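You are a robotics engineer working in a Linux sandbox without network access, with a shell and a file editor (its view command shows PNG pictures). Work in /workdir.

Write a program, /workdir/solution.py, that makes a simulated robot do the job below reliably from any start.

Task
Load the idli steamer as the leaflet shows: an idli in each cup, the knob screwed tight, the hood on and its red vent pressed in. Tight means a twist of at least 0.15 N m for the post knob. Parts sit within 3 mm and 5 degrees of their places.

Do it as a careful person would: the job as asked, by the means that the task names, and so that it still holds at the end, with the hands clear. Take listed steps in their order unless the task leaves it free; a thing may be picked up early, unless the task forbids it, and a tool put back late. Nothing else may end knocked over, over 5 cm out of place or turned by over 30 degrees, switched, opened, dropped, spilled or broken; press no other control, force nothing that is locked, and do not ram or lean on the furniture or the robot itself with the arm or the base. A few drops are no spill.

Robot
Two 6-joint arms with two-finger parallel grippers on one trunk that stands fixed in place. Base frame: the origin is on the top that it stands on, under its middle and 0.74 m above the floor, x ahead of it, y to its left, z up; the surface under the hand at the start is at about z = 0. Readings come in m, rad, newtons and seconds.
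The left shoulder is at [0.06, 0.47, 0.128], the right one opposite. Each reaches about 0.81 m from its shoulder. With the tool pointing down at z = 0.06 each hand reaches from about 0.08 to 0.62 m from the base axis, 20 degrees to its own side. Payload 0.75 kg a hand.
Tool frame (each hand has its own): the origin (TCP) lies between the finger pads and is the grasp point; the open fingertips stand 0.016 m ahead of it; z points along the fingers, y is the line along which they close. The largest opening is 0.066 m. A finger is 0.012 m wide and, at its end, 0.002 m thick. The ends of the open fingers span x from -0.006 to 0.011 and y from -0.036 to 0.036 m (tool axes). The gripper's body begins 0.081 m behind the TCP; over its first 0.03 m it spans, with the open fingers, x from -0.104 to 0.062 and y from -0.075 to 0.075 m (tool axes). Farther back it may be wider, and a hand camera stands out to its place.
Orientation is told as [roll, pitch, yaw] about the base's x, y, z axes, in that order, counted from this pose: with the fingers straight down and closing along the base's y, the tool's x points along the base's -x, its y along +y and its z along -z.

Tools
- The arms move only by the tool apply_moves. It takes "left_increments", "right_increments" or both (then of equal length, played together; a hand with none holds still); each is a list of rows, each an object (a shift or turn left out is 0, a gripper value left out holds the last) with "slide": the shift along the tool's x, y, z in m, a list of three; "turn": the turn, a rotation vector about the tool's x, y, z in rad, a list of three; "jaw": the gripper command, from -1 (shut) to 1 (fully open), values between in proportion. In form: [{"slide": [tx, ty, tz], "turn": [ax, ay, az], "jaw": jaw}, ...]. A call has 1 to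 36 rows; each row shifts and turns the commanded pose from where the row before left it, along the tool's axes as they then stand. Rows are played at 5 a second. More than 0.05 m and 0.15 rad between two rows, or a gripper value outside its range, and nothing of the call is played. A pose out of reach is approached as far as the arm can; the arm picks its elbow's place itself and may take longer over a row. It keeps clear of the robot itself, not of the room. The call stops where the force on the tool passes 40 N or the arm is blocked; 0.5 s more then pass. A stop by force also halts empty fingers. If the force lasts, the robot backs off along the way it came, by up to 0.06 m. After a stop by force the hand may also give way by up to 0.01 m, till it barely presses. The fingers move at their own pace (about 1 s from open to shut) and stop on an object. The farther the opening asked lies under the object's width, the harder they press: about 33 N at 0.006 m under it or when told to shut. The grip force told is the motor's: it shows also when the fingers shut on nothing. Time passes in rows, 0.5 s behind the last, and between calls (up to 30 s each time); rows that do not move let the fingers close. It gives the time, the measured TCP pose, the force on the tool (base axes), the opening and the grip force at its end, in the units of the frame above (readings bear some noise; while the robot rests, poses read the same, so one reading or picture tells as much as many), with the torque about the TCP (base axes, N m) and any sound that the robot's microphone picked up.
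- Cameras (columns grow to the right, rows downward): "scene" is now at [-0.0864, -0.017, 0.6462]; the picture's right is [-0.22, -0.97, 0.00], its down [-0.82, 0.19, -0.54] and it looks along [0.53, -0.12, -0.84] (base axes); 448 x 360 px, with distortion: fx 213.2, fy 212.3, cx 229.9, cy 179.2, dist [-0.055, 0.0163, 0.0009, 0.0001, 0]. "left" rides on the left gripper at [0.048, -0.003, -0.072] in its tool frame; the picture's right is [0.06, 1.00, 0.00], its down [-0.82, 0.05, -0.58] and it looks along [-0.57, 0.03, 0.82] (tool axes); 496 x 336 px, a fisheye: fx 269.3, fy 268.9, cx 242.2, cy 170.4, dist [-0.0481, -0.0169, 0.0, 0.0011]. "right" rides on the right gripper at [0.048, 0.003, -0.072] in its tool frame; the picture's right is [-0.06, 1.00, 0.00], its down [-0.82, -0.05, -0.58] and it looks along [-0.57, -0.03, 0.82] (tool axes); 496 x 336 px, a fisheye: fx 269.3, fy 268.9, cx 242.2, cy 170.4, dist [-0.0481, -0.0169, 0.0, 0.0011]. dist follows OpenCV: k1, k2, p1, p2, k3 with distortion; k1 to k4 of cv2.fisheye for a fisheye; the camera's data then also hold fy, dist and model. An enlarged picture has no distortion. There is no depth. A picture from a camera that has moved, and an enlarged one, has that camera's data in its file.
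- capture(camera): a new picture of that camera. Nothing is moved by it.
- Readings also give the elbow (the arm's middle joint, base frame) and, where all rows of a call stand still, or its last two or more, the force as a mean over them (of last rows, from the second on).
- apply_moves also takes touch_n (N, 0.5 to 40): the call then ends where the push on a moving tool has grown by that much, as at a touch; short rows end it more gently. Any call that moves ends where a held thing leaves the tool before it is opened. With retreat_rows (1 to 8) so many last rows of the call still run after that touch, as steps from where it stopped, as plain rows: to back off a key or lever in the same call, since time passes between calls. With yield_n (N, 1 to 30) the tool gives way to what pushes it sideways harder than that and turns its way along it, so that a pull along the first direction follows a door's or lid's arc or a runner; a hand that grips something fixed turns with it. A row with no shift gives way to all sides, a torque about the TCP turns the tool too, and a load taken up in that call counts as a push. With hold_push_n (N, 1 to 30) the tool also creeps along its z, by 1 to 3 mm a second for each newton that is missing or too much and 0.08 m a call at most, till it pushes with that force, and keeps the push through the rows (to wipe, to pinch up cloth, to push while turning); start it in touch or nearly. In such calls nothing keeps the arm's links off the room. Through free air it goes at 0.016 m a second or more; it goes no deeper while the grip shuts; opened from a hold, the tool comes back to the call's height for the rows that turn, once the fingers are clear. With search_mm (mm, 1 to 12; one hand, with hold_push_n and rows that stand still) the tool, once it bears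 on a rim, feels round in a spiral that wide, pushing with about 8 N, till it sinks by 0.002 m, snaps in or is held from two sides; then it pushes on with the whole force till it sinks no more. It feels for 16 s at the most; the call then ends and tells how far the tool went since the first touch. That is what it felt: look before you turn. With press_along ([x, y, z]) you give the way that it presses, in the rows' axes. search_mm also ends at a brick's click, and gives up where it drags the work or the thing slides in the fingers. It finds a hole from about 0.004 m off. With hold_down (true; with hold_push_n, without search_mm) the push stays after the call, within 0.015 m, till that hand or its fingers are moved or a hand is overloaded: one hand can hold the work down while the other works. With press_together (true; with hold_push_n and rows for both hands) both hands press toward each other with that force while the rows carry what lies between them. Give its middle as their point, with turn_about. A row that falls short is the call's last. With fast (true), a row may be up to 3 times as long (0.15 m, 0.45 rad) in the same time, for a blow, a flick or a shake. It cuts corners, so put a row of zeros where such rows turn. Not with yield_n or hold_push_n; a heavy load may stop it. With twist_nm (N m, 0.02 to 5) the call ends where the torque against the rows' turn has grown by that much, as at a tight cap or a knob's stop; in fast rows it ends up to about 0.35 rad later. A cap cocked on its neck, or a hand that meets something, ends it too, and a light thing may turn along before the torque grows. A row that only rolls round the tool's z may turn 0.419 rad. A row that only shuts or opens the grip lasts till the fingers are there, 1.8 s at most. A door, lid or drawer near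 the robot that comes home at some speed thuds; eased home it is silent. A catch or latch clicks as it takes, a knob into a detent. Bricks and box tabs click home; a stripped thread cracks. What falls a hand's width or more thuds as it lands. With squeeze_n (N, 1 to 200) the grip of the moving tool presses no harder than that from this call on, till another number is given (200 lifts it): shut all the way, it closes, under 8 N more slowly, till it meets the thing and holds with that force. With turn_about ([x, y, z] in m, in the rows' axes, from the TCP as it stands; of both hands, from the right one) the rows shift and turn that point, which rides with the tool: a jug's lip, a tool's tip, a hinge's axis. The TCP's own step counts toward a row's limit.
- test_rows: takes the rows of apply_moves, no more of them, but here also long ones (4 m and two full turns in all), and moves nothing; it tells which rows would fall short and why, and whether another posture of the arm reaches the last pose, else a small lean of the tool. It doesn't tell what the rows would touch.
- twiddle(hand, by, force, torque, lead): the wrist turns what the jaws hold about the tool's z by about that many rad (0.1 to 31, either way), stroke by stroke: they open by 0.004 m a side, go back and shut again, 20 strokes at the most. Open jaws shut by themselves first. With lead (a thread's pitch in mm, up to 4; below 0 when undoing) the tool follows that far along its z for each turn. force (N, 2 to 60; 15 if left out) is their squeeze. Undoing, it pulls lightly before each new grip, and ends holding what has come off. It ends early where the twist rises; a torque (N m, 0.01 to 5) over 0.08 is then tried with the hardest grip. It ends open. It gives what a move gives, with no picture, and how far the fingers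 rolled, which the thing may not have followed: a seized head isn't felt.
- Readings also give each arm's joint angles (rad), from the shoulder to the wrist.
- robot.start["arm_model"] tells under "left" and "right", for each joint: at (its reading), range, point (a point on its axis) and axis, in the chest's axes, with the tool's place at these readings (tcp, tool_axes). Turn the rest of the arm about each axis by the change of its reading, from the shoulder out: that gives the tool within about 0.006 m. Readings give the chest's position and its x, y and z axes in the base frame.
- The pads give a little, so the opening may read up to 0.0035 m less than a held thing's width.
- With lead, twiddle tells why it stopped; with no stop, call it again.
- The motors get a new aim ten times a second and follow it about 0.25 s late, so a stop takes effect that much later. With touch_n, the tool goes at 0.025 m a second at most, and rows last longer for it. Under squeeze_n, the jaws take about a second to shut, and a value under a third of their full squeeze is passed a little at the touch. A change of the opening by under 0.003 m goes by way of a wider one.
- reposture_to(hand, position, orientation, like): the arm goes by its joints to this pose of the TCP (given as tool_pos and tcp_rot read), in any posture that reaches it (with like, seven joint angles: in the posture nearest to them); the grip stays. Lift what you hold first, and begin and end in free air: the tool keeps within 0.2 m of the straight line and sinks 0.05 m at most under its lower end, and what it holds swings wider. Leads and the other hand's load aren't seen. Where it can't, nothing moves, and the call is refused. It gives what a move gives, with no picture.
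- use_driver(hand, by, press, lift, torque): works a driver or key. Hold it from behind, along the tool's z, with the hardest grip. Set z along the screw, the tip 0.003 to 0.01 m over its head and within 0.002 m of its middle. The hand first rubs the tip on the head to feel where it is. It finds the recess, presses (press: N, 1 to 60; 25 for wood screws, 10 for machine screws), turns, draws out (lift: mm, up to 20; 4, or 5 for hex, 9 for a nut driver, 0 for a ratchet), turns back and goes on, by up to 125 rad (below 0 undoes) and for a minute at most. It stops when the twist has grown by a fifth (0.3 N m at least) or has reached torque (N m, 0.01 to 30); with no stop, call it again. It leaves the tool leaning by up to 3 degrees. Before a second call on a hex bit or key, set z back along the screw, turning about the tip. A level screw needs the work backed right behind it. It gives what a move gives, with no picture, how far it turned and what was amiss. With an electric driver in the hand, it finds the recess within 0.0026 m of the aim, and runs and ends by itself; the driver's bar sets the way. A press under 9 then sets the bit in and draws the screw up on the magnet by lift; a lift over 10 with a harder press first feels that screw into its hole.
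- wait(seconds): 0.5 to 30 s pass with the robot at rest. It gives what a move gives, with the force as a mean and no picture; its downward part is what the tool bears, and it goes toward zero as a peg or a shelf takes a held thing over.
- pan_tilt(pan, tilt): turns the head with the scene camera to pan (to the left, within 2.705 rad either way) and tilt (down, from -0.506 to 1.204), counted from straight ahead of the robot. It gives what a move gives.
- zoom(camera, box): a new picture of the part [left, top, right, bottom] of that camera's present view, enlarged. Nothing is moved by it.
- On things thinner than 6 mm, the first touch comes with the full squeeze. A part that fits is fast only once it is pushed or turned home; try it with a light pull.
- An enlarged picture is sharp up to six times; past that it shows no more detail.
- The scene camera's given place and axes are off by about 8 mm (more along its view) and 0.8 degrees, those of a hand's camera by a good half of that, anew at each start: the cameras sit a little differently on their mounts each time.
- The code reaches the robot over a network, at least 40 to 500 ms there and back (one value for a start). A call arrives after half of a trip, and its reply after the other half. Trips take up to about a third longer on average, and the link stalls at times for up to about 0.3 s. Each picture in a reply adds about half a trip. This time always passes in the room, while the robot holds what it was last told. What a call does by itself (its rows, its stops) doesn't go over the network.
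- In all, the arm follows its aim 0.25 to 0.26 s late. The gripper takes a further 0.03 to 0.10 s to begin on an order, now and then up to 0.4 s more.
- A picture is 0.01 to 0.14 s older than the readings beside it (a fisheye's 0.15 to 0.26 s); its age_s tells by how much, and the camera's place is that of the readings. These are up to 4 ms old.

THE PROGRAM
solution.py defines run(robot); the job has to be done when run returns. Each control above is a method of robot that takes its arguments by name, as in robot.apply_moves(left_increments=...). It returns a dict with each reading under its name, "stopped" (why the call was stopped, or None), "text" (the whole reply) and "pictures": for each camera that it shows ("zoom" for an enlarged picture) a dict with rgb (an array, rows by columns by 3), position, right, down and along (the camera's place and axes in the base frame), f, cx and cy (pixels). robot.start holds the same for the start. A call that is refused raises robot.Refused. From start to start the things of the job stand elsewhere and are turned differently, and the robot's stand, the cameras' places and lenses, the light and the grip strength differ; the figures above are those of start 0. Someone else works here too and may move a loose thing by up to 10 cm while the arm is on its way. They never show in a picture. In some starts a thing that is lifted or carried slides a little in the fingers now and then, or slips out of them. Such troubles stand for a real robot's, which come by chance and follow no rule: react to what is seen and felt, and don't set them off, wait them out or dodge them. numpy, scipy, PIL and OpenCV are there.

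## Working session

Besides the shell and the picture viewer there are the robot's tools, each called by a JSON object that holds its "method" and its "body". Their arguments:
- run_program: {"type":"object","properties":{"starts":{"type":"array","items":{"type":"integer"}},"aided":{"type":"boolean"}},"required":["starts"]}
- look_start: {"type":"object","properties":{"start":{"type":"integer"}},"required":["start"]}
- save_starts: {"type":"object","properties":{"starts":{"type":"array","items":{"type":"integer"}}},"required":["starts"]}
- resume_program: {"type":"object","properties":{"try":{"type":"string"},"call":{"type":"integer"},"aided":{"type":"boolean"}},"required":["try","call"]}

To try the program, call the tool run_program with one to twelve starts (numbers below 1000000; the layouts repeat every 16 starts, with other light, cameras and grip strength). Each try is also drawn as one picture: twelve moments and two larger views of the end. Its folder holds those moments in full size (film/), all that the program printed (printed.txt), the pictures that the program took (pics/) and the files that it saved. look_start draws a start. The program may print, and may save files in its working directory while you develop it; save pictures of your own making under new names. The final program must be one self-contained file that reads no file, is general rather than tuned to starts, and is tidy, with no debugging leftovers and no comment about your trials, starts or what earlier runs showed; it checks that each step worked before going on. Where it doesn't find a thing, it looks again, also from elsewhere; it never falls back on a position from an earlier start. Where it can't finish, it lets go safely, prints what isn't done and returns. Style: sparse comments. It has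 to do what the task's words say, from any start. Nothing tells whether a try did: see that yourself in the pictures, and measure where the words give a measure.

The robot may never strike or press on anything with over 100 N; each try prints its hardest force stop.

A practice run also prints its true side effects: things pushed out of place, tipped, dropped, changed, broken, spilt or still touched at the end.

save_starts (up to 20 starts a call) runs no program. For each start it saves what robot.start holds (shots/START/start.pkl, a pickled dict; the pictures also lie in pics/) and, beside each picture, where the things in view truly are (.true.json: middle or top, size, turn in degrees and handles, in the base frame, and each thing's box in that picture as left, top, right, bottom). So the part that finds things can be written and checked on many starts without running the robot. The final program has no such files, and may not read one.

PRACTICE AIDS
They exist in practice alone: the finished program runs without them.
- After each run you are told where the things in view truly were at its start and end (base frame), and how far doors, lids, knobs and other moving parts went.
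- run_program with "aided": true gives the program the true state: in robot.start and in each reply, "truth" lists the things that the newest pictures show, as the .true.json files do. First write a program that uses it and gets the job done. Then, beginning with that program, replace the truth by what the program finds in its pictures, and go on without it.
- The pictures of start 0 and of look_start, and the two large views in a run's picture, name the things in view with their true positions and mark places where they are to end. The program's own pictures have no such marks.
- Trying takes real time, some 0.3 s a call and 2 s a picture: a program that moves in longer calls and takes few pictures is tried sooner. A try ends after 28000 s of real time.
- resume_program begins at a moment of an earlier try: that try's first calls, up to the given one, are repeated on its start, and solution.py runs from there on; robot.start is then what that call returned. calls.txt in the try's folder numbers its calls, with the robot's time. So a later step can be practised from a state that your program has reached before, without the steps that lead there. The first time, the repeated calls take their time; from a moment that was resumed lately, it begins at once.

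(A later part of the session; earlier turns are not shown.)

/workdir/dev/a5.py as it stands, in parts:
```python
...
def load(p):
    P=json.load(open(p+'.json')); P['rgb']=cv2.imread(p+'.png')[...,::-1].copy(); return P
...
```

```bash
cd /workdir && cat src/p5_plan.py src/p6_job.py
```

```text
# ---------------------------------------------------------------- clearance

def block(near, far, pitch=9):
    """Points on the faces between two rectangles, each given as (x0, x1, y0, y1, z) in mm."""
    near, far = np.array(near, float), np.array(far, float)
    size = np.abs([max(near[1] - near[0], far[1] - far[0]), max(near[3] - near[2], far[3] - far[2]), far[4] - near[4]])
    u = np.stack(np.meshgrid(*[np.linspace(0, 1, int(s / pitch) + 2) for s in size]), -1).reshape(-1, 3)
    u = u[((u == 0) | (u == 1)).any(1)]
    r = near + u[:, 2:] * (far - near)
    return np.c_[r[:, 0] + u[:, 0] * (r[:, 1] - r[:, 0]), r[:, 2] + u[:, 1] * (r[:, 3] - r[:, 2]), r[:, 4]] * MM


FINGER = np.vstack([block((-5, 5, 0, 1.5, 16), (-10, 8, 1.5, 7.5, 1), 5), block((-12, 10, 2, 10, -6), (-27, 20, 5, 25, -45), 12),
                    block((-22, 20, 5, 25, -57), (-20, 20, 5, 25, -68), 14)])
BODY = np.vstack([block((-17, 17, -75, 75, -70), (-19, 19, -75, 75, -92), 12), block((-31, 31, -35, 35, -88), (-40, 16, -20, 20, -130), 14),
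                  block((30, 42, -3, 3, -79), (30, 42, -3, 3, -85)),
                  put(shift(.048, 0, -.072) @ turn('y', rad(-35)), block((-7, 7, -7, 7, 2), (-7, 7, -7, 7, -14))),
                  put(shift(-.0825, 0, -.1046) @ turn('y', rad(25)), block((-21, 21, -21, 21, 0), (-21, 21, -21, 21, -23), 11)),
                  block((-62, -45, -12, 12, -112), (-62, -45, -12, 12, -128), 12)])
FIXTURES = [(0, 0, .055, .05), (0, 0, .035, 1.)] + [
    column for x, y, _ in SHOULDER.values() for column in ((x, y, .1, .02), (x, y, .065, .15), (x - .11, y, .07, .075))]
LEAFLET_LEAN, LEAFLET_HEIGHT = rad(26), .27


def finger_points(width):
    side = FINGER + [0, width / 2, 0]
    return side, side * [1, -1, 1]


def finger_hulls(width):
    side = block((-5, 5, 0, 1.5, 16), (-30, 21, 7, 30, -56), 6) + [0, width / 2, 0]
    return side, side * [1, -1, 1]


class Space:
    """What the arms must keep clear of: upright columns (x, y, radius, top) and leaning leaflets (x, y0, y1)."""

    def __init__(self, columns, leaflets):
        self.columns, self.leaflets = np.array(FIXTURES + list(columns), float), leaflets

    def distance(self, X, reach=.07):
        x, y, z = np.moveaxis(X, -1, 0)
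        d = z + .002
        low, high = X.reshape(-1, 3).min(0), X.reshape(-1, 3).max(0)
        for cx, cy, r, top in self.columns:
            if top + reach > low[2] and norm(np.clip([cx, cy], low[:2], high[:2]) - [cx, cy]) < r + reach:
                d = np.minimum(d, outside(np.hypot(x - cx, y - cy) - r, z - top))
        for x0, y0, y1 in self.leaflets:
            face = (x0 - x) * np.cos(LEAFLET_LEAN) + z * np.sin(LEAFLET_LEAN)
            d = np.minimum(d, outside(outside(face, z - LEAFLET_HEIGHT), np.maximum(y0 - y, y - y1)))
        return d

    def margin(self, arm, q, width, least=0., load=None):
        """Clearance of each posture, as a share of the room that its tightest point should have."""
        tool = arm.tool(q)
        points = np.vstack([*finger_points(width), BODY] + ([] if load is None else [load]))
        wanted = np.maximum(np.clip(.002 + .11 * (.016 - points[:, 2]), .002, .012), least)
        share = (self.distance(put(tool, points)) / wanted).min(-1)
        wrist = put(tool, [[0, 0, -.145], [0, 0, -.17], [0, 0, -.2]])
        fore = put(arm.foot @ elbow(q), np.outer(np.linspace(.1, .28, 7), [1, 0, 0]))
        return np.minimum(share, ((self.distance(np.concatenate([wrist, fore], -2)) - .036) / .018).min(-1))

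    def cost(self, arm, poses, width):
        """poses: for each candidate the tool poses that it passes through."""
        q = arm.joints(poses)
        cost = strain(q).max(-1)
        cost[~(np.abs(np.diff(q, axis=-2)).max((-1, -2)) < 1.2)] = np.inf
        fit = np.isfinite(cost)
        if fit.any():
            share = self.margin(arm, q[fit].reshape(-1, 6), width).reshape(fit.sum(), -1).min(-1)
            cost[fit] += np.where(share > .3, 3 / np.clip(share, .3, 1.6) ** 2 - 3 / 1.6 ** 2, np.inf)
        return cost

    def route(self, arm, goal, width, load=None):
        """Joint paths up, across and down to goal, as low as there is room for."""
        start, best = arm.tool(), (0, None)
        z0, z1 = start[2, 3], goal[2, 3]
        for height in [min(z0, z1), *np.arange(min(z0, z1) + .025, .43, .025)]:
            ends = [next((T for T in shift(0, 0, np.linspace(max(height - z, 0), 0, 6)) @ P
                          if np.isfinite(strain(arm.joints(T)))), P) for P, z in ((start, z0), (goal, z1))]
            up, _, down = arm.straight(*ends, goal)
            for across in crossings(arm, up[-1], down[0], height):
                if all(map(smooth, (up, across, down))):
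                    share = self.margin(arm, across, width, .015, load)
                    # The ends may be tighter than is asked of the way between them.
                    near = [np.clip(s + 12 * norm(arm.tool(across)[:, :3, 3] - P[:3, 3]) + .6 * norm(across - q), .05, 1)
                            for s, P, q in ((.8 * share[0], start, up[0]), (.8 * share[-1], goal, down[-1]))]
                    score = (share / np.minimum(*near)).min()
                    if score > best[0]:
                        best = score, [leg for leg in (up, across, down) if np.ptp(leg, axis=0).max() > 1e-3]
                    if score >= 1:
                        return best[1]
        if best[0] < .55:
            raise Trouble('no clear way for the %s arm' % arm.side)
        return best[1]


def outside(a, b):
    return np.hypot(np.maximum(a, 0), np.maximum(b, 0)) + np.minimum(np.maximum(a, b), 0)


def crossings(arm, q0, q1, height):
    """Ways from one posture to another: swinging round the shoulder, joint by joint, and drawn in on the way."""
    u = np.linspace(0, 1, 25)[:, None]
    ends = []
    for T in arm.tool(np.array([q0, q1])):
        x, y, z = T[:3, 3] - arm.foot[:3, 3]
        yaw, tilt, roll = Rotation.from_matrix((T @ DOWN)[:3, :3]).as_euler('ZYX')
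        ends.append(np.array([np.arctan2(y, x), np.hypot(x, y), z, wrap(yaw - np.arctan2(y, x)), tilt, roll]))
    for inward in (0, .08, .16):
        az, r, z, yaw, tilt, roll = (ends[0] + u * (ends[1] - ends[0])).T
        arc = np.minimum(1, 1.6 * np.sin(np.pi * u[:, 0])) * (inward > 0)
        r, z = r - inward * arc, z + arc * np.maximum(height - arm.foot[2, 3] - z, 0)
        yield arm.joints(arm.foot @ turn('z', az) @ shift(r, 0, z) @ turn('z', yaw) @ turn('y', tilt) @ turn('x', roll) @ DOWN)
        if not inward:
            yield q0 + u * (q1 - q0)


# ------------------------------------------------- knowing where things are

class Thing:
    def __init__(self, kind, T):
        self.kind, self.T = kind, T
        self.fixed = kind is DISH       # part of the steamer by now
        self.missing = False

    @property
    def place(self):
        return self.T[:3, 3]

    def hull(self, pad=0.):
        hull = self.kind.hull
        if self.kind is MOULD:
            hull = np.vstack([hull * [1.09, 1.09, 1], hull * [.85, .85, 0], circle(24) * .0144 + [0, 0, HUB * MM]])
        return put(self.T, hull + pad * unit(hull * [1, 1, 0]))

    def columns(self, pad=0.):
        if lean(self.T) > .3:
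            X = self.hull()
            return [(*X.mean(0)[:2], norm(X - X.mean(0)).max() + pad, X[:, 2].max() + pad)]
        return [(*put(self.T, [x, y, top / 2])[:2], r + pad, self.T[2, 3] + top + pad) for x, y, r, top in self.kind.columns]


AREA = np.array([.27, -.13, 0]), np.array([.36, .51])
PARK = {'left': shift(.3, .42, .3) @ DOWN, 'right': shift(.3, -.47, .3) @ DOWN}
ARM_ERROR = np.r_[[.04] * 6, [.005] * 3, [.01] * 3, [.006] * 3, [.008] * 3]
HEAD_ERROR = np.r_[.008, .008, .012, [.014] * 3]
ON_TABLE = (.02, .02, .002, .01, .01, .2)
ANYWHERE = (.03, .03, .03, .08, .08, .2)


class World:
    """The arms, the things on the table and the cameras' calibration."""

    def __init__(self, robot):
        self.robot = robot
        self.left, self.right = self.arms = Arm(robot, 'left'), Arm(robot, 'right')
        self.things, self.leaflets, self.sightings, self.marks = [], [], [], []
        self.head, self.head_error = None, np.zeros(6)
        self.pad = .022

    def all(self, kind, fixed=None):
        return [t for t in self.things if t.kind is kind and fixed in (None, t.fixed)]

    def one(self, kind):
        return next(iter(self.all(kind)), None)

    def space(self, *without, extra=()):
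        skip = [*without, *(arm.load for arm in self.arms)]
        return Space([c for t in [*self.things, *extra] if t not in skip and not t.missing for c in t.columns(self.pad)],
                     [(x - self.pad, y0 - self.pad, y1 + self.pad) for x, y0, y1 in self.leaflets])

    def go(self, arm, goal, speed=.16):
        load = None
        if arm.load:
            load = put(arm.grip, np.vstack([circle(24) * r + [x, y, 0] for x, y, r, _ in arm.load.kind.columns]))
        legs = self.space().route(arm, goal, arm.width, load)
        if legs and not arm.follow(np.vstack([arm.paced(leg, speed) for leg in legs])):
            raise Trouble('the %s arm was stopped: %s' % (arm.side, arm.reply['stopped']))

    def park(self, arm):
        if norm(arm.tool()[:3, 3] - PARK[arm.side][:3, 3]) > .06:
            if not self.things:
                arm.slide(shift(0, 0, max(.3 - arm.tool()[2, 3], .01)) @ arm.tool(), speed=.15)
            self.go(arm, PARK[arm.side])

    def overview(self):
        """The whole work area from the head, pieced together from enlarged pictures."""
        if self.head is None:
            self.robot.pan_tilt(pan=-.08, tilt=1.02)
            picture = self.robot.capture(camera='scene')['pictures']['scene']
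            self.head = Cam(picture, stated_pose(picture))
        corners = np.array([AREA[0] + [*(AREA[1] * s), 0] for s in itertools.product((-1, 1), (-1, 1))] + [[.58, 0, .19]])
        uv = np.clip(self.head.project(corners), 3, self.head.size - 3)
        edge = np.ptp(uv, axis=0) / (3, 2)
        zoom = 3.4
        whole = dict(f=self.head.f[0] * zoom, rgb=np.zeros((*((np.ptp(uv, axis=0)[::-1] + 24) * zoom).astype(int), 3), np.uint8))
        whole['cx'], whole['cy'] = (self.head.centre - uv.min(0) + 12) * zoom
        for cell in itertools.product(range(3), range(2)):
            low = uv.min(0) + edge * cell
            tile = self.robot.zoom(camera='scene', box=[int(v) for v in np.r_[low - 2, low + edge + 2]])['pictures']['zoom']
            k = whole['f'] / tile['f']
            warp = np.array([[k, 0, whole['cx'] - k * tile['cx']], [0, k, whole['cy'] - k * tile['cy']]])
            cv2.warpAffine(tile['rgb'], warp, whole['rgb'].shape[1::-1], whole['rgb'], cv2.INTER_LINEAR, cv2.BORDER_TRANSPARENT)
        return Cam(whole, self.head.pose @ step(self.head_error))

    def find_leaflets(self, cam):
        """The leaflets stand behind the things, each on a long edge between table and paper."""
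        x, y = np.arange(self.one(DISH).place[0] + .1, .75, .002), np.arange(-.66, .66, .004)
        rgb, seen = cam.read(cam.project(np.stack(np.broadcast_arrays(x[:, None], y, 0.), -1)))
        table = np.median(np.log(cam.read(cam.project(grid([.2, 0, 0], .15, .01)))[0] + 4), 0)
        colour = np.log(rgb + 4) - table
        pale = colour[..., 2] - colour[..., 0]
        paper = cv2.blur(ramp(pale, .1, .2) * ramp(colour[..., 1], -.1, .05) * seen, (5, 1))
        wood = cv2.blur(ramp(np.abs(pale), .16, .08) * seen, (5, 1))
        edge = np.roll(paper, -2, 0) * np.roll(wood, 4, 0)
        edge[:4] = edge[-8:] = 0
        self.leaflets = []
        for _ in range(2):
            row = cv2.blur(edge, (1, 3)).sum(1).argmax()
            on = cv2.blur(paper[row + 1:row + 6].max(0)[None], (9, 1))[0] > .5
            runs = [r for r in np.split(np.arange(len(y)), np.flatnonzero(np.diff(on)) + 1) if on[r[0]]]
            run = max(runs, key=lambda r: edge[row, r].sum(), default=[])
            if edge[row, run].sum() > 10:
                self.leaflets.append((x[row], y[run[0]], y[run[-1]] if y[run[-1]] < .3 else .8))
                edge[:, max(run[0] - 5, 0):run[-1] + 5] = 0

    def vacant(self, places, radius, *without):
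        """Whether something that wide can stand at each of the places."""
        free = np.ones(len(places), bool)
        for x, y, r, _ in self.space(*without).columns:
            free &= norm(places[:, :2] - [x, y]) > r - self.pad + radius
        for x, y0, y1 in self.leaflets:
            free &= (places[:, 0] < x - radius) | (places[:, 1] < y0 - .12) | (places[:, 1] > y1 + radius)
        return free

    def detect(self, cam, kind, middle, half, count):
        """Poses of up to count things of that kind that stand free on the table."""
        loose = self.all(kind, fixed=False) + [t for t in self.things if t.kind in (CAKE, KNOB, VENT) and not t.fixed]
        found, others = [], [(t.kind.shape, t.T) for t in self.things if t.kind in (DISH, MOULD) and t not in loose]
        radius = .7 * kind.columns[0, 2]
        for score, place in seek(cam, kind, middle, half, 2 * count + 2, lambda places: self.vacant(places, radius, *loose)):
            T = mould_pose(cam, place) if kind is MOULD else shift(*place)
            prior = ANYWHERE if self.pad > .01 and kind in (DISH, MOULD) else (.01, .01, .004, .02, .02, .2)
            fit = Fit([cam], kind.shape, T, [6, 4, 2] if kind in (DISH, MOULD) else [3, 2], prior, others)
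            worth = (score + fit.share) / 2
            if kind is HOOD:
                worth = (worth + Fit([cam], GLASS, fit.T, [6, 3, 2], (.004, .004, .004, .01, .01, 1), others).share) / 2
            if score > .3 and worth > .42:
                found.append((worth, fit))
        return [fit for _, fit in sorted(found, key=lambda f: -f[0])[:count]]

    def survey(self):
        """Looks over the table from the head and brings the loose things up to date."""
        for arm in self.arms:
            self.park(arm)
        cam = self.overview()
        for kind, total in ((DISH, 1), (MOULD, 3), (HOOD, 1), (KNOB, 1), (VENT, 1), (CAKE, 9)):
            if kind is HOOD and not self.leaflets and self.one(DISH):
                self.find_leaflets(cam)
            if kind is KNOB:
                self.mask(cam, [t for t in self.things if t.fixed or t.kind is HOOD and not t.missing])
            wanted = total - len(self.all(kind, fixed=True))
            fits = self.detect(cam, kind, *AREA, wanted) if wanted else []
            for thing, fit in self.match(kind, fits, total):
                if kind in (DISH, MOULD) and self.pad > .01:
                    self.note('head', np.zeros(6), thing, cam, fit)
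        return cam

    def mask(self, cam, things):
        for thing in things:
            cam.cover(thing.hull())
            if thing.kind is DISH:
                cam.cover(put(thing.T, np.vstack([circle(8) * .006, circle(8) * .004 + [0, 0, STUD_TOP * MM]])), 0)

    def match(self, kind, fits, total):
        """Hands the poses found to the nearest known things, the rest to missing or new ones."""
        free, pairs = [t for t in self.all(kind, fixed=False) if all(t is not arm.load for arm in self.arms)], []
        for fit in sorted(fits, key=lambda f: min([norm(t.place - f.T[:3, 3]) for t in free if not t.missing], default=9)):
            thing = min(free, key=lambda t: min(norm(t.place - fit.T[:3, 3]), .025 if t.missing else 9), default=None)
            if (thing is None or not thing.missing and norm(thing.place - fit.T[:3, 3]) > .025) and len(self.all(kind)) < total:
                thing = Thing(kind, fit.T)
                self.things.append(thing)
            elif thing is None:
                continue
            else:
                free.remove(thing)
            thing.T, thing.missing = shift(*fit.T[:2, 3], 0) @ turn('z', heading(fit.T)), False
            pairs.append((thing, fit))
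        return pairs

    def note(self, who, q, thing, cam, fit):
        """Keeps a sighting of the dish or a mould on the table for the calibration."""
        if thing not in self.marks:
            self.marks.append(thing)
        spread = 2 * inv(fit.information + np.eye(6)) + np.diag(np.square([4e-4] * 3 + [.002] * 3))
        self.sightings.append((who, q, self.marks.index(thing), inv(fit.T) @ cam.pose, np.linalg.cholesky(inv(spread)).T))

    def solve(self):
        """Finds the errors of both arms and of the head that best explain the sightings."""
        who, q, mark, seen, root = map(np.array, zip(*self.sightings))
        start = np.array([[*t.place[:2], heading(t.T)] for t in self.marks]).ravel()

        def residuals(x):
            eyes, marks = np.tile(self.head.pose @ step(x[36:42]), (len(who), 1, 1)), x[42:].reshape(-1, 3)
            poses = (shift(marks[:, 0], marks[:, 1]) @ turn('z', marks[:, 2]))[mark]
            for arm, error in zip(self.arms, (x[:18], x[18:36])):
                own, fingers = who == arm.side, (who == arm.side) & (mark < 0)
                eyes[own] = arm.tool(q[own], error) @ arm.lens(error)
                poses[fingers] = arm.tool(q[fingers], error)
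            r = (root @ gap(seen @ inv(eyes) @ poses)[..., None]).ravel()
            return np.r_[r / (1 + (r / 2.5) ** 2) ** .25, x[:42] / np.r_[ARM_ERROR, ARM_ERROR, HEAD_ERROR], (x[42:] - start) / .1]

        result = least_squares(residuals, np.r_[self.left.error, self.right.error, self.head_error, start], x_scale=.01, max_nfev=15)
        self.left.error, self.right.error, self.head_error = np.split(result.x[:42], [18, 36])
        for thing, (x, y, yaw) in zip(self.marks, result.x[42:].reshape(-1, 3)):
            thing.T = shift(x, y) @ turn('z', yaw)
        return result.fun[:6 * len(who)].reshape(-1, 6)

    def view(self, arm, thing, yaw, tilt):
        """Brings the hand's camera as near to the thing as is safe, from a side counted from the arm's own."""
        toward = thing.place - arm.foot[:3, 3]
        reach = np.arange(.2, .42, .02)
        poses = (shift(*thing.place + [0, 0, .025]) @ hand(np.arctan2(toward[1], toward[0]) + rad(yaw), rad(tilt))
                 @ shift(-.048 + .276 * reach, 0, .072 - .961 * reach))
        good = np.flatnonzero(self.space().cost(arm, np.stack([poses, poses], 1), OPEN) < 2)
        if len(good):
            self.go(arm, poses[good[0]])
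        return len(good) > 0

    def find_fingers(self, arm, cams):
        """Where the fingers are in the hand's pictures tells how its camera sits."""
        shape, lens = fingers_shape(arm.width), arm.lens()
        for cam in cams:
            cam.pose, cam.blind = lens, Cam(self.robot.start['pictures'][arm.side], lens).blind
        X, _, out, _ = shape.outline(lens[:3, 3])
        moves = np.array(list(itertools.product(np.arange(-14, 15, 1.), repeat=3)))[::3, None] * MM
        dark = cv2.GaussianBlur(np.mean([tint(cam.rgb, 'dark') for cam in cams], 0) ** 2, (0, 0), 1.5)
        inner, outer = (dark[tuple(np.clip(cams[0].project(X[::3] + out[::3] * side + moves), 0, cams[0].size - 1).astype(int).T[::-1])]
                        for side in (-.0012, .0012))
        fit = Fit(cams, shape, shift(*moves[(inner - outer).sum(0).argmax(), 0]), [6, 4, 3, 2, 2], [.004] * 3 + [.006] * 3)
        if fit.share > .4:
            spread = 8 * inv(fit.information + np.eye(6)) + np.diag(np.square([1e-4] * 3 + [.004] * 3))
            self.sightings.append((arm.side, np.zeros(6), -1, inv(fit.T) @ lens, np.linalg.cholesky(inv(spread)).T))
        return fit

    def study(self, arm, cam, first):
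        """Fits the dish and the moulds in one picture of a hand and updates the calibration."""
        for thing in sorted(self.marks, key=lambda t: t is not first):
            cam.pose = arm.tool() @ arm.lens()
            if cam.read(cam.project(thing.hull()))[1].mean() < .45 or norm(thing.place - cam.pose[:3, 3]) > .45:
                continue
            guess = thing.T
            if sum(s[0] == arm.side for s in self.sightings) < 6:
                found = seek(cam, thing.kind, thing.place, .06 if thing is first else .03)
                guess = shift(*found[0][1] - thing.place) @ guess if found else guess
            others = [(t.kind.shape, t.T) for t in self.marks if t is not thing]
            fit = Fit([cam], thing.kind.shape, guess, [9, 7, 5, 4, 3, 2, 2], ANYWHERE, others)
            if fit.share > .6 and fit.count > 40:
                self.note(arm.side, arm.q, thing, cam, fit)
                if thing is first:
                    self.solve()

    def calibrate(self):
        dish = self.one(DISH)
        near, middle, far = (sorted(self.all(MOULD), key=lambda t: norm(t.place - SHOULDER['right'])) * 3)[:3]
        tours = {self.left: ((far, 0, 20), (middle, 45, 0), (middle, -35, 35), (near, 30, 35), (near, -40, 5)),
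                 self.right: ((dish, 0, 0), (dish, -60, 10), (dish, -25, 40), (dish, 40, 30), (near, 35, 10), (middle, 0, 35),
                              (near, -30, 35), (dish, 110, -15))}
        for arm, tour in tours.items():
            cams = []
            for thing, yaw, tilt in tour:
                if self.view(arm, thing, yaw, tilt):
                    cams.append(arm.picture())
                    self.study(arm, cams[-1], thing)
            self.find_fingers(arm, cams)
            self.solve()
            self.park(arm)
        self.pad = 0.
```

```bash
cd /workdir && cat dev/lib.py dev/fake.py dev/d3.py dev/e4.py view.py; ls runs/008_start19 runs/008_start19/pics | head -40; cat runs/008_start19/printed.txt | head -40
```

```text
import sys,pickle,time; sys.path[:0]=['/workdir','/workdir/dev']
import glob
exec(''.join(open(f).read() for f in sorted(glob.glob('/workdir/src/p[1-6]*.py'))))
from view import mont, scatter
np.set_printoptions(linewidth=200,suppress=True,precision=2)
NAMES={'steamer dish':DISH,'idli mould':MOULD,'idli':CAKE,'post knob':KNOB,'steam vent':VENT,'steamer hood':HOOD}
def true_things(truth):
    return [(NAMES[t['name']],shift(*t['centre'][:2],max(t['foot_top_z'][0],0))@turn('z',rad(t['yaw']+90))@shift(.0049 if t['name']=='idli mould' else 0),t) for t in truth if t['name'] in NAMES]
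def show(cam,fits=(),up=1,g=.75,blind=True):
    im=(255*(np.clip(cam.rgb[...,::-1],0,255)/255.)**g).astype(np.uint8)
    if blind: im[cv2.morphologyEx(cam.blind,cv2.MORPH_GRADIENT,np.ones((2,2),np.uint8))>0]=(0,200,255)
    im=cv2.resize(im,None,fx=up,fy=up,interpolation=cv2.INTER_CUBIC)
    for f in fits:
        for c,X,n,goal,w,rim in f.marks:
            if c is not cam: continue
            uv=cam.project(put(f.T,X))
            for u,r,k in zip(uv,((uv-goal)*n).sum(1),w):
                cv2.circle(im,tuple(int(x) for x in ((u+.5)*up-.5)*8),8,(255,0,255) if k==0 else (255,255,0) if abs(r)<1.2 else (0,0,255),-1,cv2.LINE_AA,3)
    return im
"""Kinematic stand-in for the robot, to catch slips in the code before a run."""
import pickle,json,numpy as np
from scipy.spatial.transform import Rotation as Ro
class Fake:
    class Refused(Exception): pass
    def __init__(s,n,S):
        s.S=S; s.start=pickle.load(open(f'/workdir/shots/{n}/start.pkl','rb')); s.t=0
        s.truth=json.load(open(f'/workdir/shots/{n}/pics/000_scene.true.json'))['things']; s.start['truth']=s.truth
        s.T={}; s.w={'left':.066,'right':.066}
        for h in s.w:
            T=S.shift(*s.start[h+'_tool_pos']); T[:3,:3]=Ro.from_euler('xyz',s.start[h+'_tcp_rot']).as_matrix(); s.T[h]=T@S.DOWN
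    def reply(s):
        r=dict(stopped=None,text='',time_s=s.t,truth=s.truth)
        for h,T in s.T.items():
            q=s.S.inverse(s.S.shift(*-s.S.SHOULDER[h])@T)*([-1,1,1,-1,1,-1] if h=='left' else 1)
            r.update({h+'_tool_pos':T[:3,3],h+'_tcp_rot':Ro.from_matrix((T@s.S.DOWN)[:3,:3]).as_euler('xyz'),h+'_joint angles':np.insert(q,2,0),h+'_width':s.w[h],h+'_grasp_force':0,h+'_ft_force':[0,0,0]})
        return r
    def apply_moves(s,**k):
        for h in s.T:
            for row in k.get(h+'_increments',[]):
                d=np.r_[row.get('slide',[0,0,0]),row.get('turn',[0,0,0])]; assert np.linalg.norm(d[:3])<.05 and np.linalg.norm(d[3:])<.15,d
                s.T[h]=s.T[h]@s.S.step(d); s.t+=.2
                if 'jaw' in row: s.w[h]=.033*(row['jaw']+1)
        s.t+=.6; return s.reply()
    def pan_tilt(s,**k): return s.reply()
    def capture(s,camera): return dict(pictures={camera:s.start['pictures'][camera]},truth=s.truth)
    def zoom(s,camera,box): return dict(pictures={'zoom':s.start['pictures'][camera]},truth=s.truth)
exec(open('/workdir/dev/lib.py').read())
import fake, types
S=types.SimpleNamespace(**globals())
allims=[]
for s in (19,21):
    log,_=pickle.load(open(f'/workdir/runs/008_start{s}/log.pkl','rb'))
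    f=fake.Fake(s%16,S); w=World(f); tiles=[e['P'] for e in log if e['tag']=='tile']*2
    f.capture=lambda camera: dict(pictures={'scene':log[0]['P']}); it=itertools.cycle(tiles[:4]); f.zoom=lambda camera,box: dict(pictures={'zoom':next(it)})
    for a in w.arms: a.mount=log[0]['mount'][a.side]
    w.park=lambda arm:None
    t0=time.time(); cam=w.survey(); print('survey',time.time()-t0,np.array(w.leaflets))
    th=true_things(log[0]['truth'])
    def errs():
        for k in (DISH,MOULD,HOOD,KNOB,VENT,CAKE):
            print(' ',k.name,' '.join(str((min((t.place-T[:3,3] for k2,T,_ in th if k2 is k),key=norm)[:2]*1000).round(0)) for t in w.all(k)))
    errs(); ims=[]
    for side in ('left','right'):
        arm=getattr(w,side); cams=[]
        for e in log:
            if e['tag']=='cal' and e['side']==side:
                arm.q,arm.width=e['q'],e['width']; f.capture=lambda camera: dict(pictures={side:e['P']})
                c=arm.picture(); cams.append(c)
                first=min(w.marks,key=lambda t:norm(c.project(t.place+[0,0,.025])-[240,85])); n=len(w.sightings); t0=time.time()
                FF=[]; oldinit=Fit.__init__
                def init(self,*a,**k): oldinit(self,*a,**k); self.im=show(c,[self]); FF.append(self)
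                Fit.__init__=init; w.study(arm,c,first); Fit.__init__=oldinit
                print(side,len(w.sightings)-n,[(round(x.share,2),x.count) for x in FF],'%.1f'%(time.time()-t0)); ims.append(FF[0].im)
        ft=w.find_fingers(arm,cams); print('fingers',ft.share,gap(ft.T)*1000); ims.append(show(cams[0],[ft]))
        r=w.solve(); print(np.degrees(arm.error[:6]),arm.error[6:]*1000,np.sqrt((r**2).mean(0)))
    w.pad=0; w.survey(); errs()
    pickle.dump((w.left.error,w.right.error,w.head_error),open(f'/workdir/tmp/cal{s}.pkl','wb'))
    allims+=ims[::3]+[ims[5],ims[-1]]
mont(allims,'/workdir/tmp/v.png',4,400)
import pickle
NAMES={'steamer dish':DISH,'idli mould':MOULD,'idli':CAKE,'post knob':KNOB,'steam vent':VENT,'steamer hood':HOOD}
def true_things(truth):
    return [(NAMES[t['name']],shift(*t['centre'][:2],max(t['foot_top_z'][0],0))@turn('z',rad(t['yaw']+90))@shift(.0049 if t['name']=='idli mould' else 0),t) for t in truth if t['name'] in NAMES]
def cols(kind,T): return [(*put(T,[x,y,0])[:2],r,T[2,3]+h) for x,y,r,h in kind.columns]
def run(robot):
    log=[]; arms={s:Arm(robot,s) for s in ('left','right')}; A,L=arms['right'],arms['left']
    def pic(arm,tag,points=None):
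        box=None if points is None else Cam(robot.start['pictures'][arm.side],arm.tool()@arm.lens()).box(points)
        r=robot.capture(camera=arm.side) if box is None else robot.zoom(camera=arm.side,box=box)
        log.append(dict(side=arm.side,tag=tag,P=list(r['pictures'].values())[0],q=arm.q,width=arm.width,keys=list(r)))
    def go(arm,T,sp):
        arm.follow(np.vstack([arm.paced(l,.16) for l in sp.route(arm,T,OPEN)]))
    park={s:shift(.3,y,.3)@hand(0,0) for s,y in (('left',.42),('right',-.47))}
    for s in arms: go(arms[s],park[s],Space([(.4,0,.3,.18)],[]))
    robot.pan_tilt(pan=-.25,tilt=1.)
    r=robot.capture(camera='scene'); log.append(dict(tag='scene',P=r['pictures']['scene'],truth=r['truth'],mount={s:arms[s].mount for s in arms}))
    th=true_things(r['truth']); c=Cam(r['pictures']['scene'],stated_pose(r['pictures']['scene']))
    uv=c.project([[x,y,z] for x,z in ((-.08,0),(.62,0),(.6,.19)) for y in (-.64,.36)]); lo,hi=np.clip(uv.min(0),0,c.size),np.clip(uv.max(0),0,c.size); h=(hi-lo)/2
    for i in (0,1):
        for j in (0,1):
            a=lo+h*[i,j]; log.append(dict(tag='tile',P=robot.zoom(camera='scene',box=[int(v) for v in np.r_[a-2,a+h+2]])['pictures']['zoom']))
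    xs=max(T[0,3] for k,T,_ in th if k is not HOOD)+.045
    def space(pad,skip=None): return Space([(x,y,r+pad,t+pad) for k,T,_ in th if T is not skip for x,y,r,t in cols(k,T)],[(xs,-.6,.7)])
    dish=[T for k,T,_ in th if k is DISH][0]; M=sorted([T for k,T,_ in th if k is MOULD],key=lambda T:norm(T[:3,3]-SHOULDER['right']))
    def view(arm,T,yaw,tilt):
        d=T[:3,3]-SHOULDER[arm.side]; H=hand(np.arctan2(d[1],d[0])+rad(yaw),rad(tilt))
        P=shift(*T[:3,3]+[0,0,.025])@H@np.array([shift(-.048+u*np.sin(.28),0,.072-u*np.cos(.28)) for u in np.arange(.2,.42,.02)])
        sp=space(.022); cost=sp.cost(arm,np.stack([P,P],1),OPEN); k=np.flatnonzero(cost<2)
        if not len(k): print('no view',arm.side,yaw,tilt); return
        go(arm,P[k[0]],sp); pic(arm,'cal')
    for T,yaw,tilt in ((M[2],0,20),(M[1],45,0),(M[1],-35,35),(M[0],30,35),(M[0],-40,5)): view(L,T,yaw,tilt)
    go(L,park['left'],space(.02))
    for T,yaw,tilt in ((dish,0,0),(dish,-60,10),(dish,-25,40),(dish,40,30),(M[0],35,10),(M[1],0,35),(M[0],-30,35),(M[0],-90,-10)): view(A,T,yaw,tilt)
    rng=np.random.default_rng(0); stats=[]
    for n,(k,T,t) in enumerate([x for x in th if x[0] in (CAKE,KNOB,VENT)]):
        y,tl=np.meshgrid(rad(np.arange(0,360,15)),rad([rng.choice([-20,0,10,20,30])]))
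        P=(T@shift(*k.middle)@hand(y,tl)@shift(0,0,-k.depth-.055)).reshape(-1,4,4)
        sp=space(.014); cost=sp.cost(A,np.stack([P,P],1),OPEN)
        if cost.min()>4: continue
        try: go(A,P[cost.argmin()],sp)
        except Trouble as e: print(e); continue
        G=P[cost.argmin()]; e0=(G-A.tool())[:3,3]/MM; t0=A.reply['time_s']; ok=A.settle(G,[0,0,.012],[.0007,.0012,.015])
        stats.append((*e0,*(put(G,[0,0,.012])-put(A.tool(),[0,0,.012]))/MM,ok,A.reply['time_s']-t0))
        pic(A,(k.name,t),put(T,k.hull*[1,1,1]+unit(k.hull*[1,1,0])*.025))
    pickle.dump((log,np.array(stats)),open('log.pkl','wb'))
import sys,cv2,numpy as np
def mont(paths,out,cols=2,size=None,gain=1.0):
    ims=[cv2.imread(p) if isinstance(p,str) else p for p in paths]
    W=size or max(i.shape[1] for i in ims)
    ims=[cv2.resize(i,(W,int(i.shape[0]*W/i.shape[1])),interpolation=cv2.INTER_CUBIC if W>i.shape[1] else cv2.INTER_AREA) for i in ims]
    H=max(i.shape[0] for i in ims)
    rows=(len(ims)+cols-1)//cols
    M=np.zeros((rows*H,cols*W,3),np.uint8)
    for k,i in enumerate(ims):
        if gain!=1: i=(255*(i/255.)**(1/gain)).astype(np.uint8)
        i=i.copy()
        if isinstance(paths[k],str): cv2.putText(i,paths[k].split('/')[-1][:-4],(3,14),0,.5,(0,255,255),1)
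        M[k//cols*H:k//cols*H+i.shape[0],k%cols*W:k%cols*W+W]=i
    cv2.imwrite(out,M)
if __name__=='__main__':
    mont(sys.argv[4:],'tmp/v.png',int(sys.argv[1]),int(sys.argv[2]),float(sys.argv[3]))
def scatter(x,y,c=None,title='',W=300,H=260,line=False):
    im=np.full((H,W,3),255,np.uint8); x,y=np.asarray(x,float),np.asarray(y,float)
    lo,hi=np.array([x.min(),y.min()]),np.array([x.max(),y.max()]); pad=(hi-lo)*.06+1e-9; lo,hi=lo-pad,hi+pad
    f=lambda a,b:(int((a-lo[0])/(hi[0]-lo[0])*W),int(H-(b-lo[1])/(hi[1]-lo[1])*H))
    cv2.line(im,f(lo[0],0),f(hi[0],0),(180,180,180)); cv2.line(im,f(0,lo[1]),f(0,hi[1]),(180,180,180))
    c=np.zeros(len(x)) if c is None else (np.asarray(c,float)-np.min(c))/(np.ptp(c)+1e-9)
    for a,b,k in zip(x,y,c): cv2.circle(im,f(a,b),2,(int(255*(1-k)),0,int(255*k)),-1)
    cv2.putText(im,'%s y %.3g..%.3g'%(title,y.min(),y.max()),(3,12),0,.45,(0,0,0)); cv2.putText(im,'x %.3g..%.3g'%(x.min(),x.max()),(3,H-4),0,.45,(0,0,0)); cv2.rectangle(im,(0,0),(W-1,H-1),(0,0,0))
    return im
runs/008_start19:
calls.txt
film
film.png
log.pkl
pics
printed.txt
solution.py

runs/008_start19/pics:
000_left.json
000_left.png
000_right.json
000_right.png
000_scene.json
000_scene.png
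005_scene.json
005_scene.png
006_zoom.json
006_zoom.png
007_zoom.json
007_zoom.png
008_zoom.json
008_zoom.png
009_zoom.json
009_zoom.png
011_left.json
011_left.png
014_left.json
014_left.png
017_left.json
017_left.png
020_left.json
020_left.png
022_left.json
022_left.png
026_right.json
026_right.png
030_right.json
030_right.png
no view right -90 -10
```

```bash
cd /workdir && cat dev/c1.py dev/c2.py; ls shots/0 shots/0/pics; python3 -c "
import json;d=json.load(open('shots/0/pics/000_scene.true.json'));print(json.dumps(d)[:3500])"
```

```text
import sys,json,pickle,time; sys.path.insert(0,'/workdir')
src=''.join(open('/workdir/src/'+f).read() for f in ('p1_geom.py','p4_arm.py','p5_plan.py'))
exec(src)
np.set_printoptions(linewidth=200,suppress=True,precision=2)
def stated_pose(P):
    T=shift(*P['position']); u,_,v=np.linalg.svd(np.c_[P['right'],P['down'],P['along']]); T[:3,:3]=u@v; return T
COL=dict(dish=[(0,0,89,27),(0,0,7.5,140),(0,0,4.2,157)],mould=[(0,0,64,7),(0,0,14.4,42)]+[(*(42.9*c[:2]),31,7) for c in -circle(3)],idli=[(0,0,26.5,15),(0,0,18,22)],knob=[(0,0,14,22)],vent=[(0,0,13,24)],hood=[(0,0,84,137),(0,0,73,149),(0,0,62,157),(0,0,14.5,176)])
def cols(kind,T): return [(*put(T,[x*MM,y*MM,0])[:2],r*MM,T[2,3]+h*MM) for x,y,r,h in COL[kind]]
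GR=dict(idli=(14.3,12),mould=(31,6),knob=(12,10),vent=(17,12),hood=(169.5,9))
YAW=rad(np.arange(0,360,7.5))
def grasps(kind,tilts):
    z,d=GR[kind]; y,t=np.meshgrid(YAW,rad(tilts)); return shift(0,0,z*MM)@hand(y,t)@shift(0,0,-d*MM)
LX=[.565,.545,.545,.515,.59,.59,.535,.555,.565,.525,.585,.515,.52,.59,.555,.52]
LY=[-.2,-.14,-.06,-.04,-.07,-.11,-.06,-.07,-.1,-.05,-.11,-.05,-.04,-.1,-.07,-.06]
class R: pass
def layout(s):
    st=pickle.load(open(f'/workdir/shots/{s}/start.pkl','rb')); r=R(); r.start=st
    th=[]
    for c in ('scene','left','right'):
      for t in json.load(open(f'/workdir/shots/{s}/pics/000_{c}.true.json'))['things']:
        k={'steamer dish':'dish','idli mould':'mould','idli':'idli','post knob':'knob','steam vent':'vent','steamer hood':'hood'}[t['name']]
        T=shift(*t['centre'][:2],max(t['foot_top_z'][0],0))@turn('z',rad(t['yaw']+90))@shift(.0049 if k=='mould' else 0)
        if not any(norm(T[:3,3]-U[:3,3])<.005 for _,U in th): th.append((k,T))
    return r,th,[(LX[s],LY[s]-.4,LY[s]),(LX[s],.2,.65)]
def best(c,tilts): 
    i,j=np.unravel_index(c.argmin(),c.shape); return '%5.1f(%3d,%3d)'%(c.min(),np.degrees(wrap(YAW[j])),tilts[i])
if __name__=='__main__':
  print(len(BODY),len(FINGER))
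  for s in range(16):
    r,th,lf=layout(s); A=Arm(r,'right'); dish=[T for k,T in th if k=='dish'][0]; t0=time.time()
    base=[c for k,T in th if k in('dish','hood') for c in cols(k,T)]
    out=[]
    for lev in range(3):
        M=dish@shift(0,0,.019+.042*lev)
        for c in -circle(3):
            cup=M@shift(*(c[:2]*.0429),.0026); others=[x for d in -circle(3) if norm(d-c)>.1 for x in cols('idli',M@shift(*(d[:2]*.0429),.0026))]
            tilts=np.arange(-30,41,10); P=cup@grasps('idli',tilts)
            sp=Space(base+cols('mould',M)+others,lf)
            cost=sp.cost(A,np.stack([P,P@shift(0,0,-.02),shift(0,0,.045)@P],-3),.061)
            out.append(best(cost,tilts))
    print(s,' '.join(out),'%.1fs'%(time.time()-t0))
exec(open('/workdir/dev/c1.py').read().split("if __name__")[0])
r,th,lf=layout(6); A=Arm(r,'right'); dish=[T for k,T in th if k=='dish'][0]
base=[c for k,T in th if k in('dish','hood') for c in cols(k,T)]
M=dish@shift(0,0,.019); tilts=np.arange(-35,36,5)
for c in -circle(3)[2:]:
    cup=M@shift(*(c[:2]*.0429),.0026); P=cup@grasps('idli',tilts)
    cost=Space(base+cols('mould',M),lf).cost(A,np.stack([P,P@shift(0,0,-.02),shift(0,0,.045)@P],-3),.061)
    print('    '+''.join('%3d'%(np.degrees(y)/10) for y in YAW))
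    for t,row in zip(tilts,cost): print('%3d '%t+''.join('  .' if not np.isfinite(v) else '%3d'%v for v in row))
for s in range(16):
    r,th,lf=layout(s); A=Arm(r,'right'); L=Arm(r,'left'); dish=[T for k,T in th if k=='dish'][0]
    full=cols('mould',dish@shift(0,0,.103))+[x for d in -circle(3) for x in cols('idli',dish@shift(*(d[:2]*.0429),.1056))]
    out={}
    for k,T in th:
        if k=='dish': continue
        rest=[c for k2,U in th if U is not T for c in cols(k2,U)]
        def f(tilts,extra,arm=A,rest=rest):
            P=T@grasps(k,tilts); return best(Space(rest+extra,lf).cost(arm,np.stack([P,P@shift(0,0,-.03),P@shift(0,0,-.06),shift(0,0,.03)@P],-3),.066),tilts)
        if k=='idli':
            a,b=f(np.arange(-30,41,10),[]),f(np.arange(-30,41,10),full)
            if float(b[:5])>.5: out.setdefault(k,[]).append(a+b)
        if k in('knob','vent'):
            rest=[c for k2,U in th if U is not T and k2 in ('hood','dish') for c in cols(k2,U)]
            out[k]=[f(np.arange(-30,41,10),[]),f([0],full+(cols('hood',dish@shift(0,0,.02)) if k=='vent' else []),rest=rest)]
        if k=='mould': out.setdefault(k,[]).append(f([40,45,50],[])+f([0,10,20,30,40],[],L)[:5])
    print(s,' | '.join(k+' '+' '.join(out[k]) for k in ('mould','knob','vent','idli') if k in out))
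shots/0:
pics
start.pkl

shots/0/pics:
000_left.json
000_left.png
000_left.true.json
000_right.json
000_right.png
000_right.true.json
000_scene.json
000_scene.png
000_scene.true.json
{"time_s": 0.0, "things": [{"name": "steamer dish", "centre": [0.4, -0.222, 0.079], "size": [0.178, 0.178, 0.157], "yaw": -95.0, "tilt": 0, "foot_top_z": [0.0, 0.157], "box": [232, 129, 277, 177]}, {"name": "idli mould", "centre": [0.279, -0.04, 0.021], "size": [0.138, 0.135, 0.042], "yaw": -90.0, "tilt": 0, "foot_top_z": [0.0, 0.042], "box": [194, 177, 232, 211]}, {"name": "idli", "centre": [0.307, -0.391, 0.015], "size": [0.053, 0.053, 0.022], "yaw": -17.0, "tilt": 0, "foot_top_z": [0.004, 0.027], "box": [297, 161, 312, 173]}, {"name": "idli", "centre": [0.185, -0.346, 0.013], "size": [0.053, 0.053, 0.022], "yaw": -63.0, "tilt": 9, "foot_top_z": [-0.003, 0.03], "box": [299, 190, 314, 205]}, {"name": "idli", "centre": [0.496, -0.427, 0.013], "size": [0.053, 0.053, 0.022], "yaw": 153.0, "tilt": 8, "foot_top_z": [-0.003, 0.029], "box": [287, 128, 300, 136]}, {"name": "idli mould", "centre": [0.3, 0.117, 0.021], "size": [0.138, 0.135, 0.042], "yaw": -55.0, "tilt": 0, "foot_top_z": [0.0, 0.042], "box": [146, 178, 186, 213]}, {"name": "idli", "centre": [0.119, -0.229, 0.011], "size": [0.053, 0.053, 0.022], "yaw": -82.0, "tilt": 0, "foot_top_z": [0.0, 0.023], "box": [273, 215, 289, 232]}, {"name": "idli", "centre": [0.34, -0.465, 0.015], "size": [0.053, 0.053, 0.022], "yaw": -90.0, "tilt": 0, "foot_top_z": [0.004, 0.027], "box": [311, 152, 325, 163]}, {"name": "idli", "centre": [0.41, -0.541, 0.015], "size": [0.053, 0.053, 0.022], "yaw": 166.0, "tilt": 0, "foot_top_z": [0.004, 0.027], "box": [321, 136, 334, 147]}, {"name": "idli mould", "centre": [0.469, 0.123, 0.021], "size": [0.138, 0.135, 0.042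], "yaw": -97.0, "tilt": 0, "foot_top_z": [0.0, 0.042], "box": [147, 147, 182, 175]}, {"name": "idli", "centre": [0.405, -0.385, 0.015], "size": [0.053, 0.053, 0.022], "yaw": 92.0, "tilt": 0, "foot_top_z": [0.004, 0.027], "box": [286, 143, 300, 154]}, {"name": "idli", "centre": [0.418, -0.465, 0.015], "size": [0.053, 0.053, 0.022], "yaw": -90.0, "tilt": 0, "foot_top_z": [0.004, 0.027], "box": [303, 137, 317, 148]}, {"name": "idli", "centre": [0.028, -0.307, 0.011], "size": [0.053, 0.053, 0.022], "yaw": -42.0, "tilt": 0, "foot_top_z": [0.0, 0.023], "box": [307, 236, 325, 254]}, {"name": "steamer hood", "centre": [0.51, -0.05, 0.088], "size": [0.169, 0.169, 0.176], "yaw": -90.0, "tilt": 0, "foot_top_z": [0.0, 0.176], "box": [180, 105, 226, 163]}, {"name": "post knob", "centre": [0.249, -0.161, 0.011], "size": [0.029, 0.028, 0.022], "yaw": 43.0, "tilt": 0, "foot_top_z": [0.0, 0.022], "box": [246, 189, 254, 198]}, {"name": "steam vent", "centre": [0.534, -0.34, 0.012], "size": [0.026, 0.026, 0.024], "yaw": -64.0, "tilt": 0, "foot_top_z": [0.0, 0.024], "box": [268, 125, 275, 132]}]}
```

```bash
cd /workdir && time python3 dev/d3.py 2>&1 | tail -70
```

```text
<string>:361: RuntimeWarning: divide by zero encountered in divide
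<string>:361: RuntimeWarning: invalid value encountered in divide
survey 1.5417211055755615 [[ 0.53 -0.47 -0.05]
 [ 0.53  0.3   0.8 ]]
  dish [-0.  5.]
  mould [-2.  5.] [-2.  5.] [-2.  6.]
  hood [1. 6.]
  knob [2. 4.]
  vent [-1.  6.]
  idli [-2.  3.] [-1.  3.] [-1.  5.] [ 2. -1.] [2. 1.] [2. 2.] [3. 1.] [ 3. -1.] [3. 1.]
left 1 [(np.float64(0.98), np.int64(194))] 0.5
left 3 [(np.float64(0.98), np.int64(236)), (np.float64(0.95), np.int64(131)), (np.float64(0.82), np.int64(173))] 0.5
left 3 [(np.float64(0.97), np.int64(181)), (np.float64(0.91), np.int64(185)), (np.float64(1.0), np.int64(125))] 0.5
left 3 [(np.float64(0.96), np.int64(200)), (np.float64(0.72), np.int64(216)), (np.float64(0.92), np.int64(106))] 0.5
left 1 [(np.float64(0.99), np.int64(235)), (np.float64(0.5), np.int64(115))] 0.3
fingers 0.9953488372093023 [ 3.12 -0.06  1.26 -2.02  0.36  2.91]
[-0.61  0.41 -0.26  2.45  1.31 -1.12] [-0.18  0.52 -1.83 -0.2  -4.91 -0.67  2.8   0.76 -6.16  8.56  5.58  0.15] [1.33 0.69 0.73 0.38 0.54 0.32]
right 0 [(np.float64(0.56), np.int64(188))] 0.2
right 1 [(np.float64(0.7), np.int64(185))] 0.4
right 2 [(np.float64(0.77), np.int64(260)), (np.float64(0.97), np.int64(90))] 0.5
right 2 [(np.float64(0.79), np.int64(236)), (np.float64(0.89), np.int64(99))] 0.5
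right 2 [(np.float64(0.99), np.int64(216)), (np.float64(0.89), np.int64(184))] 0.5
right 2 [(np.float64(0.98), np.int64(202)), (np.float64(1.0), np.int64(55))] 0.5
right 3 [(np.float64(0.97), np.int64(198)), (np.float64(0.65), np.int64(115)), (np.float64(0.84), np.int64(169))] 0.6
fingers 0.9833887043189369 [ 3.02  0.43 -0.84 -0.43  2.1   2.53]
[-0.46  0.78 -0.4   1.22  0.69 -0.71] [-0.55 -0.23 -0.64  0.65 -4.59 -0.5   3.68  1.76  3.31  4.58  0.49 -2.97] [1.43 1.05 1.1  0.48 0.53 0.42]
  dish [-1.  3.]
  mould [-1.  3.] [-2.  3.] [-1.  3.]
  hood [-3.  3.]
  knob [-0.  3.]
  vent [-1.  2.]
  idli [-0.  1.] [0. 1.] [-0.  2.] [ 3. -2.] [ 3. -1.] [2. 2.] [ 3. -0.] [ 7. -4.] [ 4. -0.]
survey 1.1497681140899658 [[ 0.57 -0.5  -0.09]
 [ 0.57  0.26  0.8 ]]
  dish [ 1. 12.]
  mould [-5. 13.] [-5. 11.] [-1. 11.]
  hood [-7. 13.]
  knob [-2. 11.]
  vent [-6. 15.]
  idli [-1.  9.] [-0. 11.] [-4. 18.] [-1. 17.] [-3. 21.] [ 1. 13.] [ 1. 12.] [-2. 20.] [-0. 15.]
left 1 [(np.float64(0.96), np.int64(197))] 0.3
left 3 [(np.float64(0.97), np.int64(230)), (np.float64(0.91), np.int64(175)), (np.float64(0.7), np.int64(157))] 0.4
left 3 [(np.float64(0.93), np.int64(182)), (np.float64(1.0), np.int64(139)), (np.float64(0.93), np.int64(152))] 0.4
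left 3 [(np.float64(0.95), np.int64(198)), (np.float64(0.78), np.int64(194)), (np.float64(0.86), np.int64(144))] 0.4
left 2 [(np.float64(0.98), np.int64(212)), (np.float64(0.71), np.int64(92))] 0.4
fingers 1.0 [ 2.82  0.47 -0.27  1.5   3.09  2.71]
[-0.23  0.04  0.29  1.09 -0.99 -0.91] [-2.91 -0.01 -0.77 -1.82 -2.53 -0.25  2.72  6.73 -0.21  4.61  8.5   3.7 ] [1.39 0.82 1.15 0.62 0.55 0.51]
right 1 [(np.float64(0.48), np.int64(186)), (np.float64(0.77), np.int64(77))] 0.2
right 1 [(np.float64(0.71), np.int64(201))] 0.5
right 1 [(np.float64(0.48), np.int64(268)), (np.float64(1.0), np.int64(73))] 0.2
right 1 [(np.float64(0.56), np.int64(234)), (np.float64(0.93), np.int64(43))] 0.2
right 2 [(np.float64(0.97), np.int64(206)), (np.float64(0.9), np.int64(195))] 0.5
right 2 [(np.float64(0.97), np.int64(194)), (np.float64(0.74), np.int64(70))] 0.4
right 3 [(np.float64(0.96), np.int64(194)), (np.float64(0.52), np.int64(159)), (np.float64(0.81), np.int64(152)), (np.float64(0.69), np.int64(83))] 0.6
right 2 [(np.float64(0.99), np.int64(278)), (np.float64(0.54), np.int64(146)), (np.float64(0.32), np.int64(121)), (np.float64(0.96), np.int64(135))] 0.7
fingers 0.9767441860465116 [ 3.07 -0.25  1.19 -5.22  1.09  4.13]
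[-1.11  0.2   0.31  3.99  0.68  0.96] [  0.92  -2.28   1.19  -3.41 -11.61  -1.21   2.51   0.49  -8.07  -4.64   1.76  -4.59] [1.65 0.94 1.32 0.9  0.88 0.62]
  dish [0. 1.]
  mould [-1.  2.] [-0.  1.] [1. 1.]
  hood [-2.  2.]
  knob [1. 1.]
  vent [-0.  2.]
  idli [1. 0.] [ 2. -0.] [1. 1.] [ 4. -3.] [2. 1.] [ 5. -2.] [ 3. -1.] [ 8. -5.] [ 4. -4.]
real	0m18.919s
user	0m26.230s
sys	0m0.539s
```

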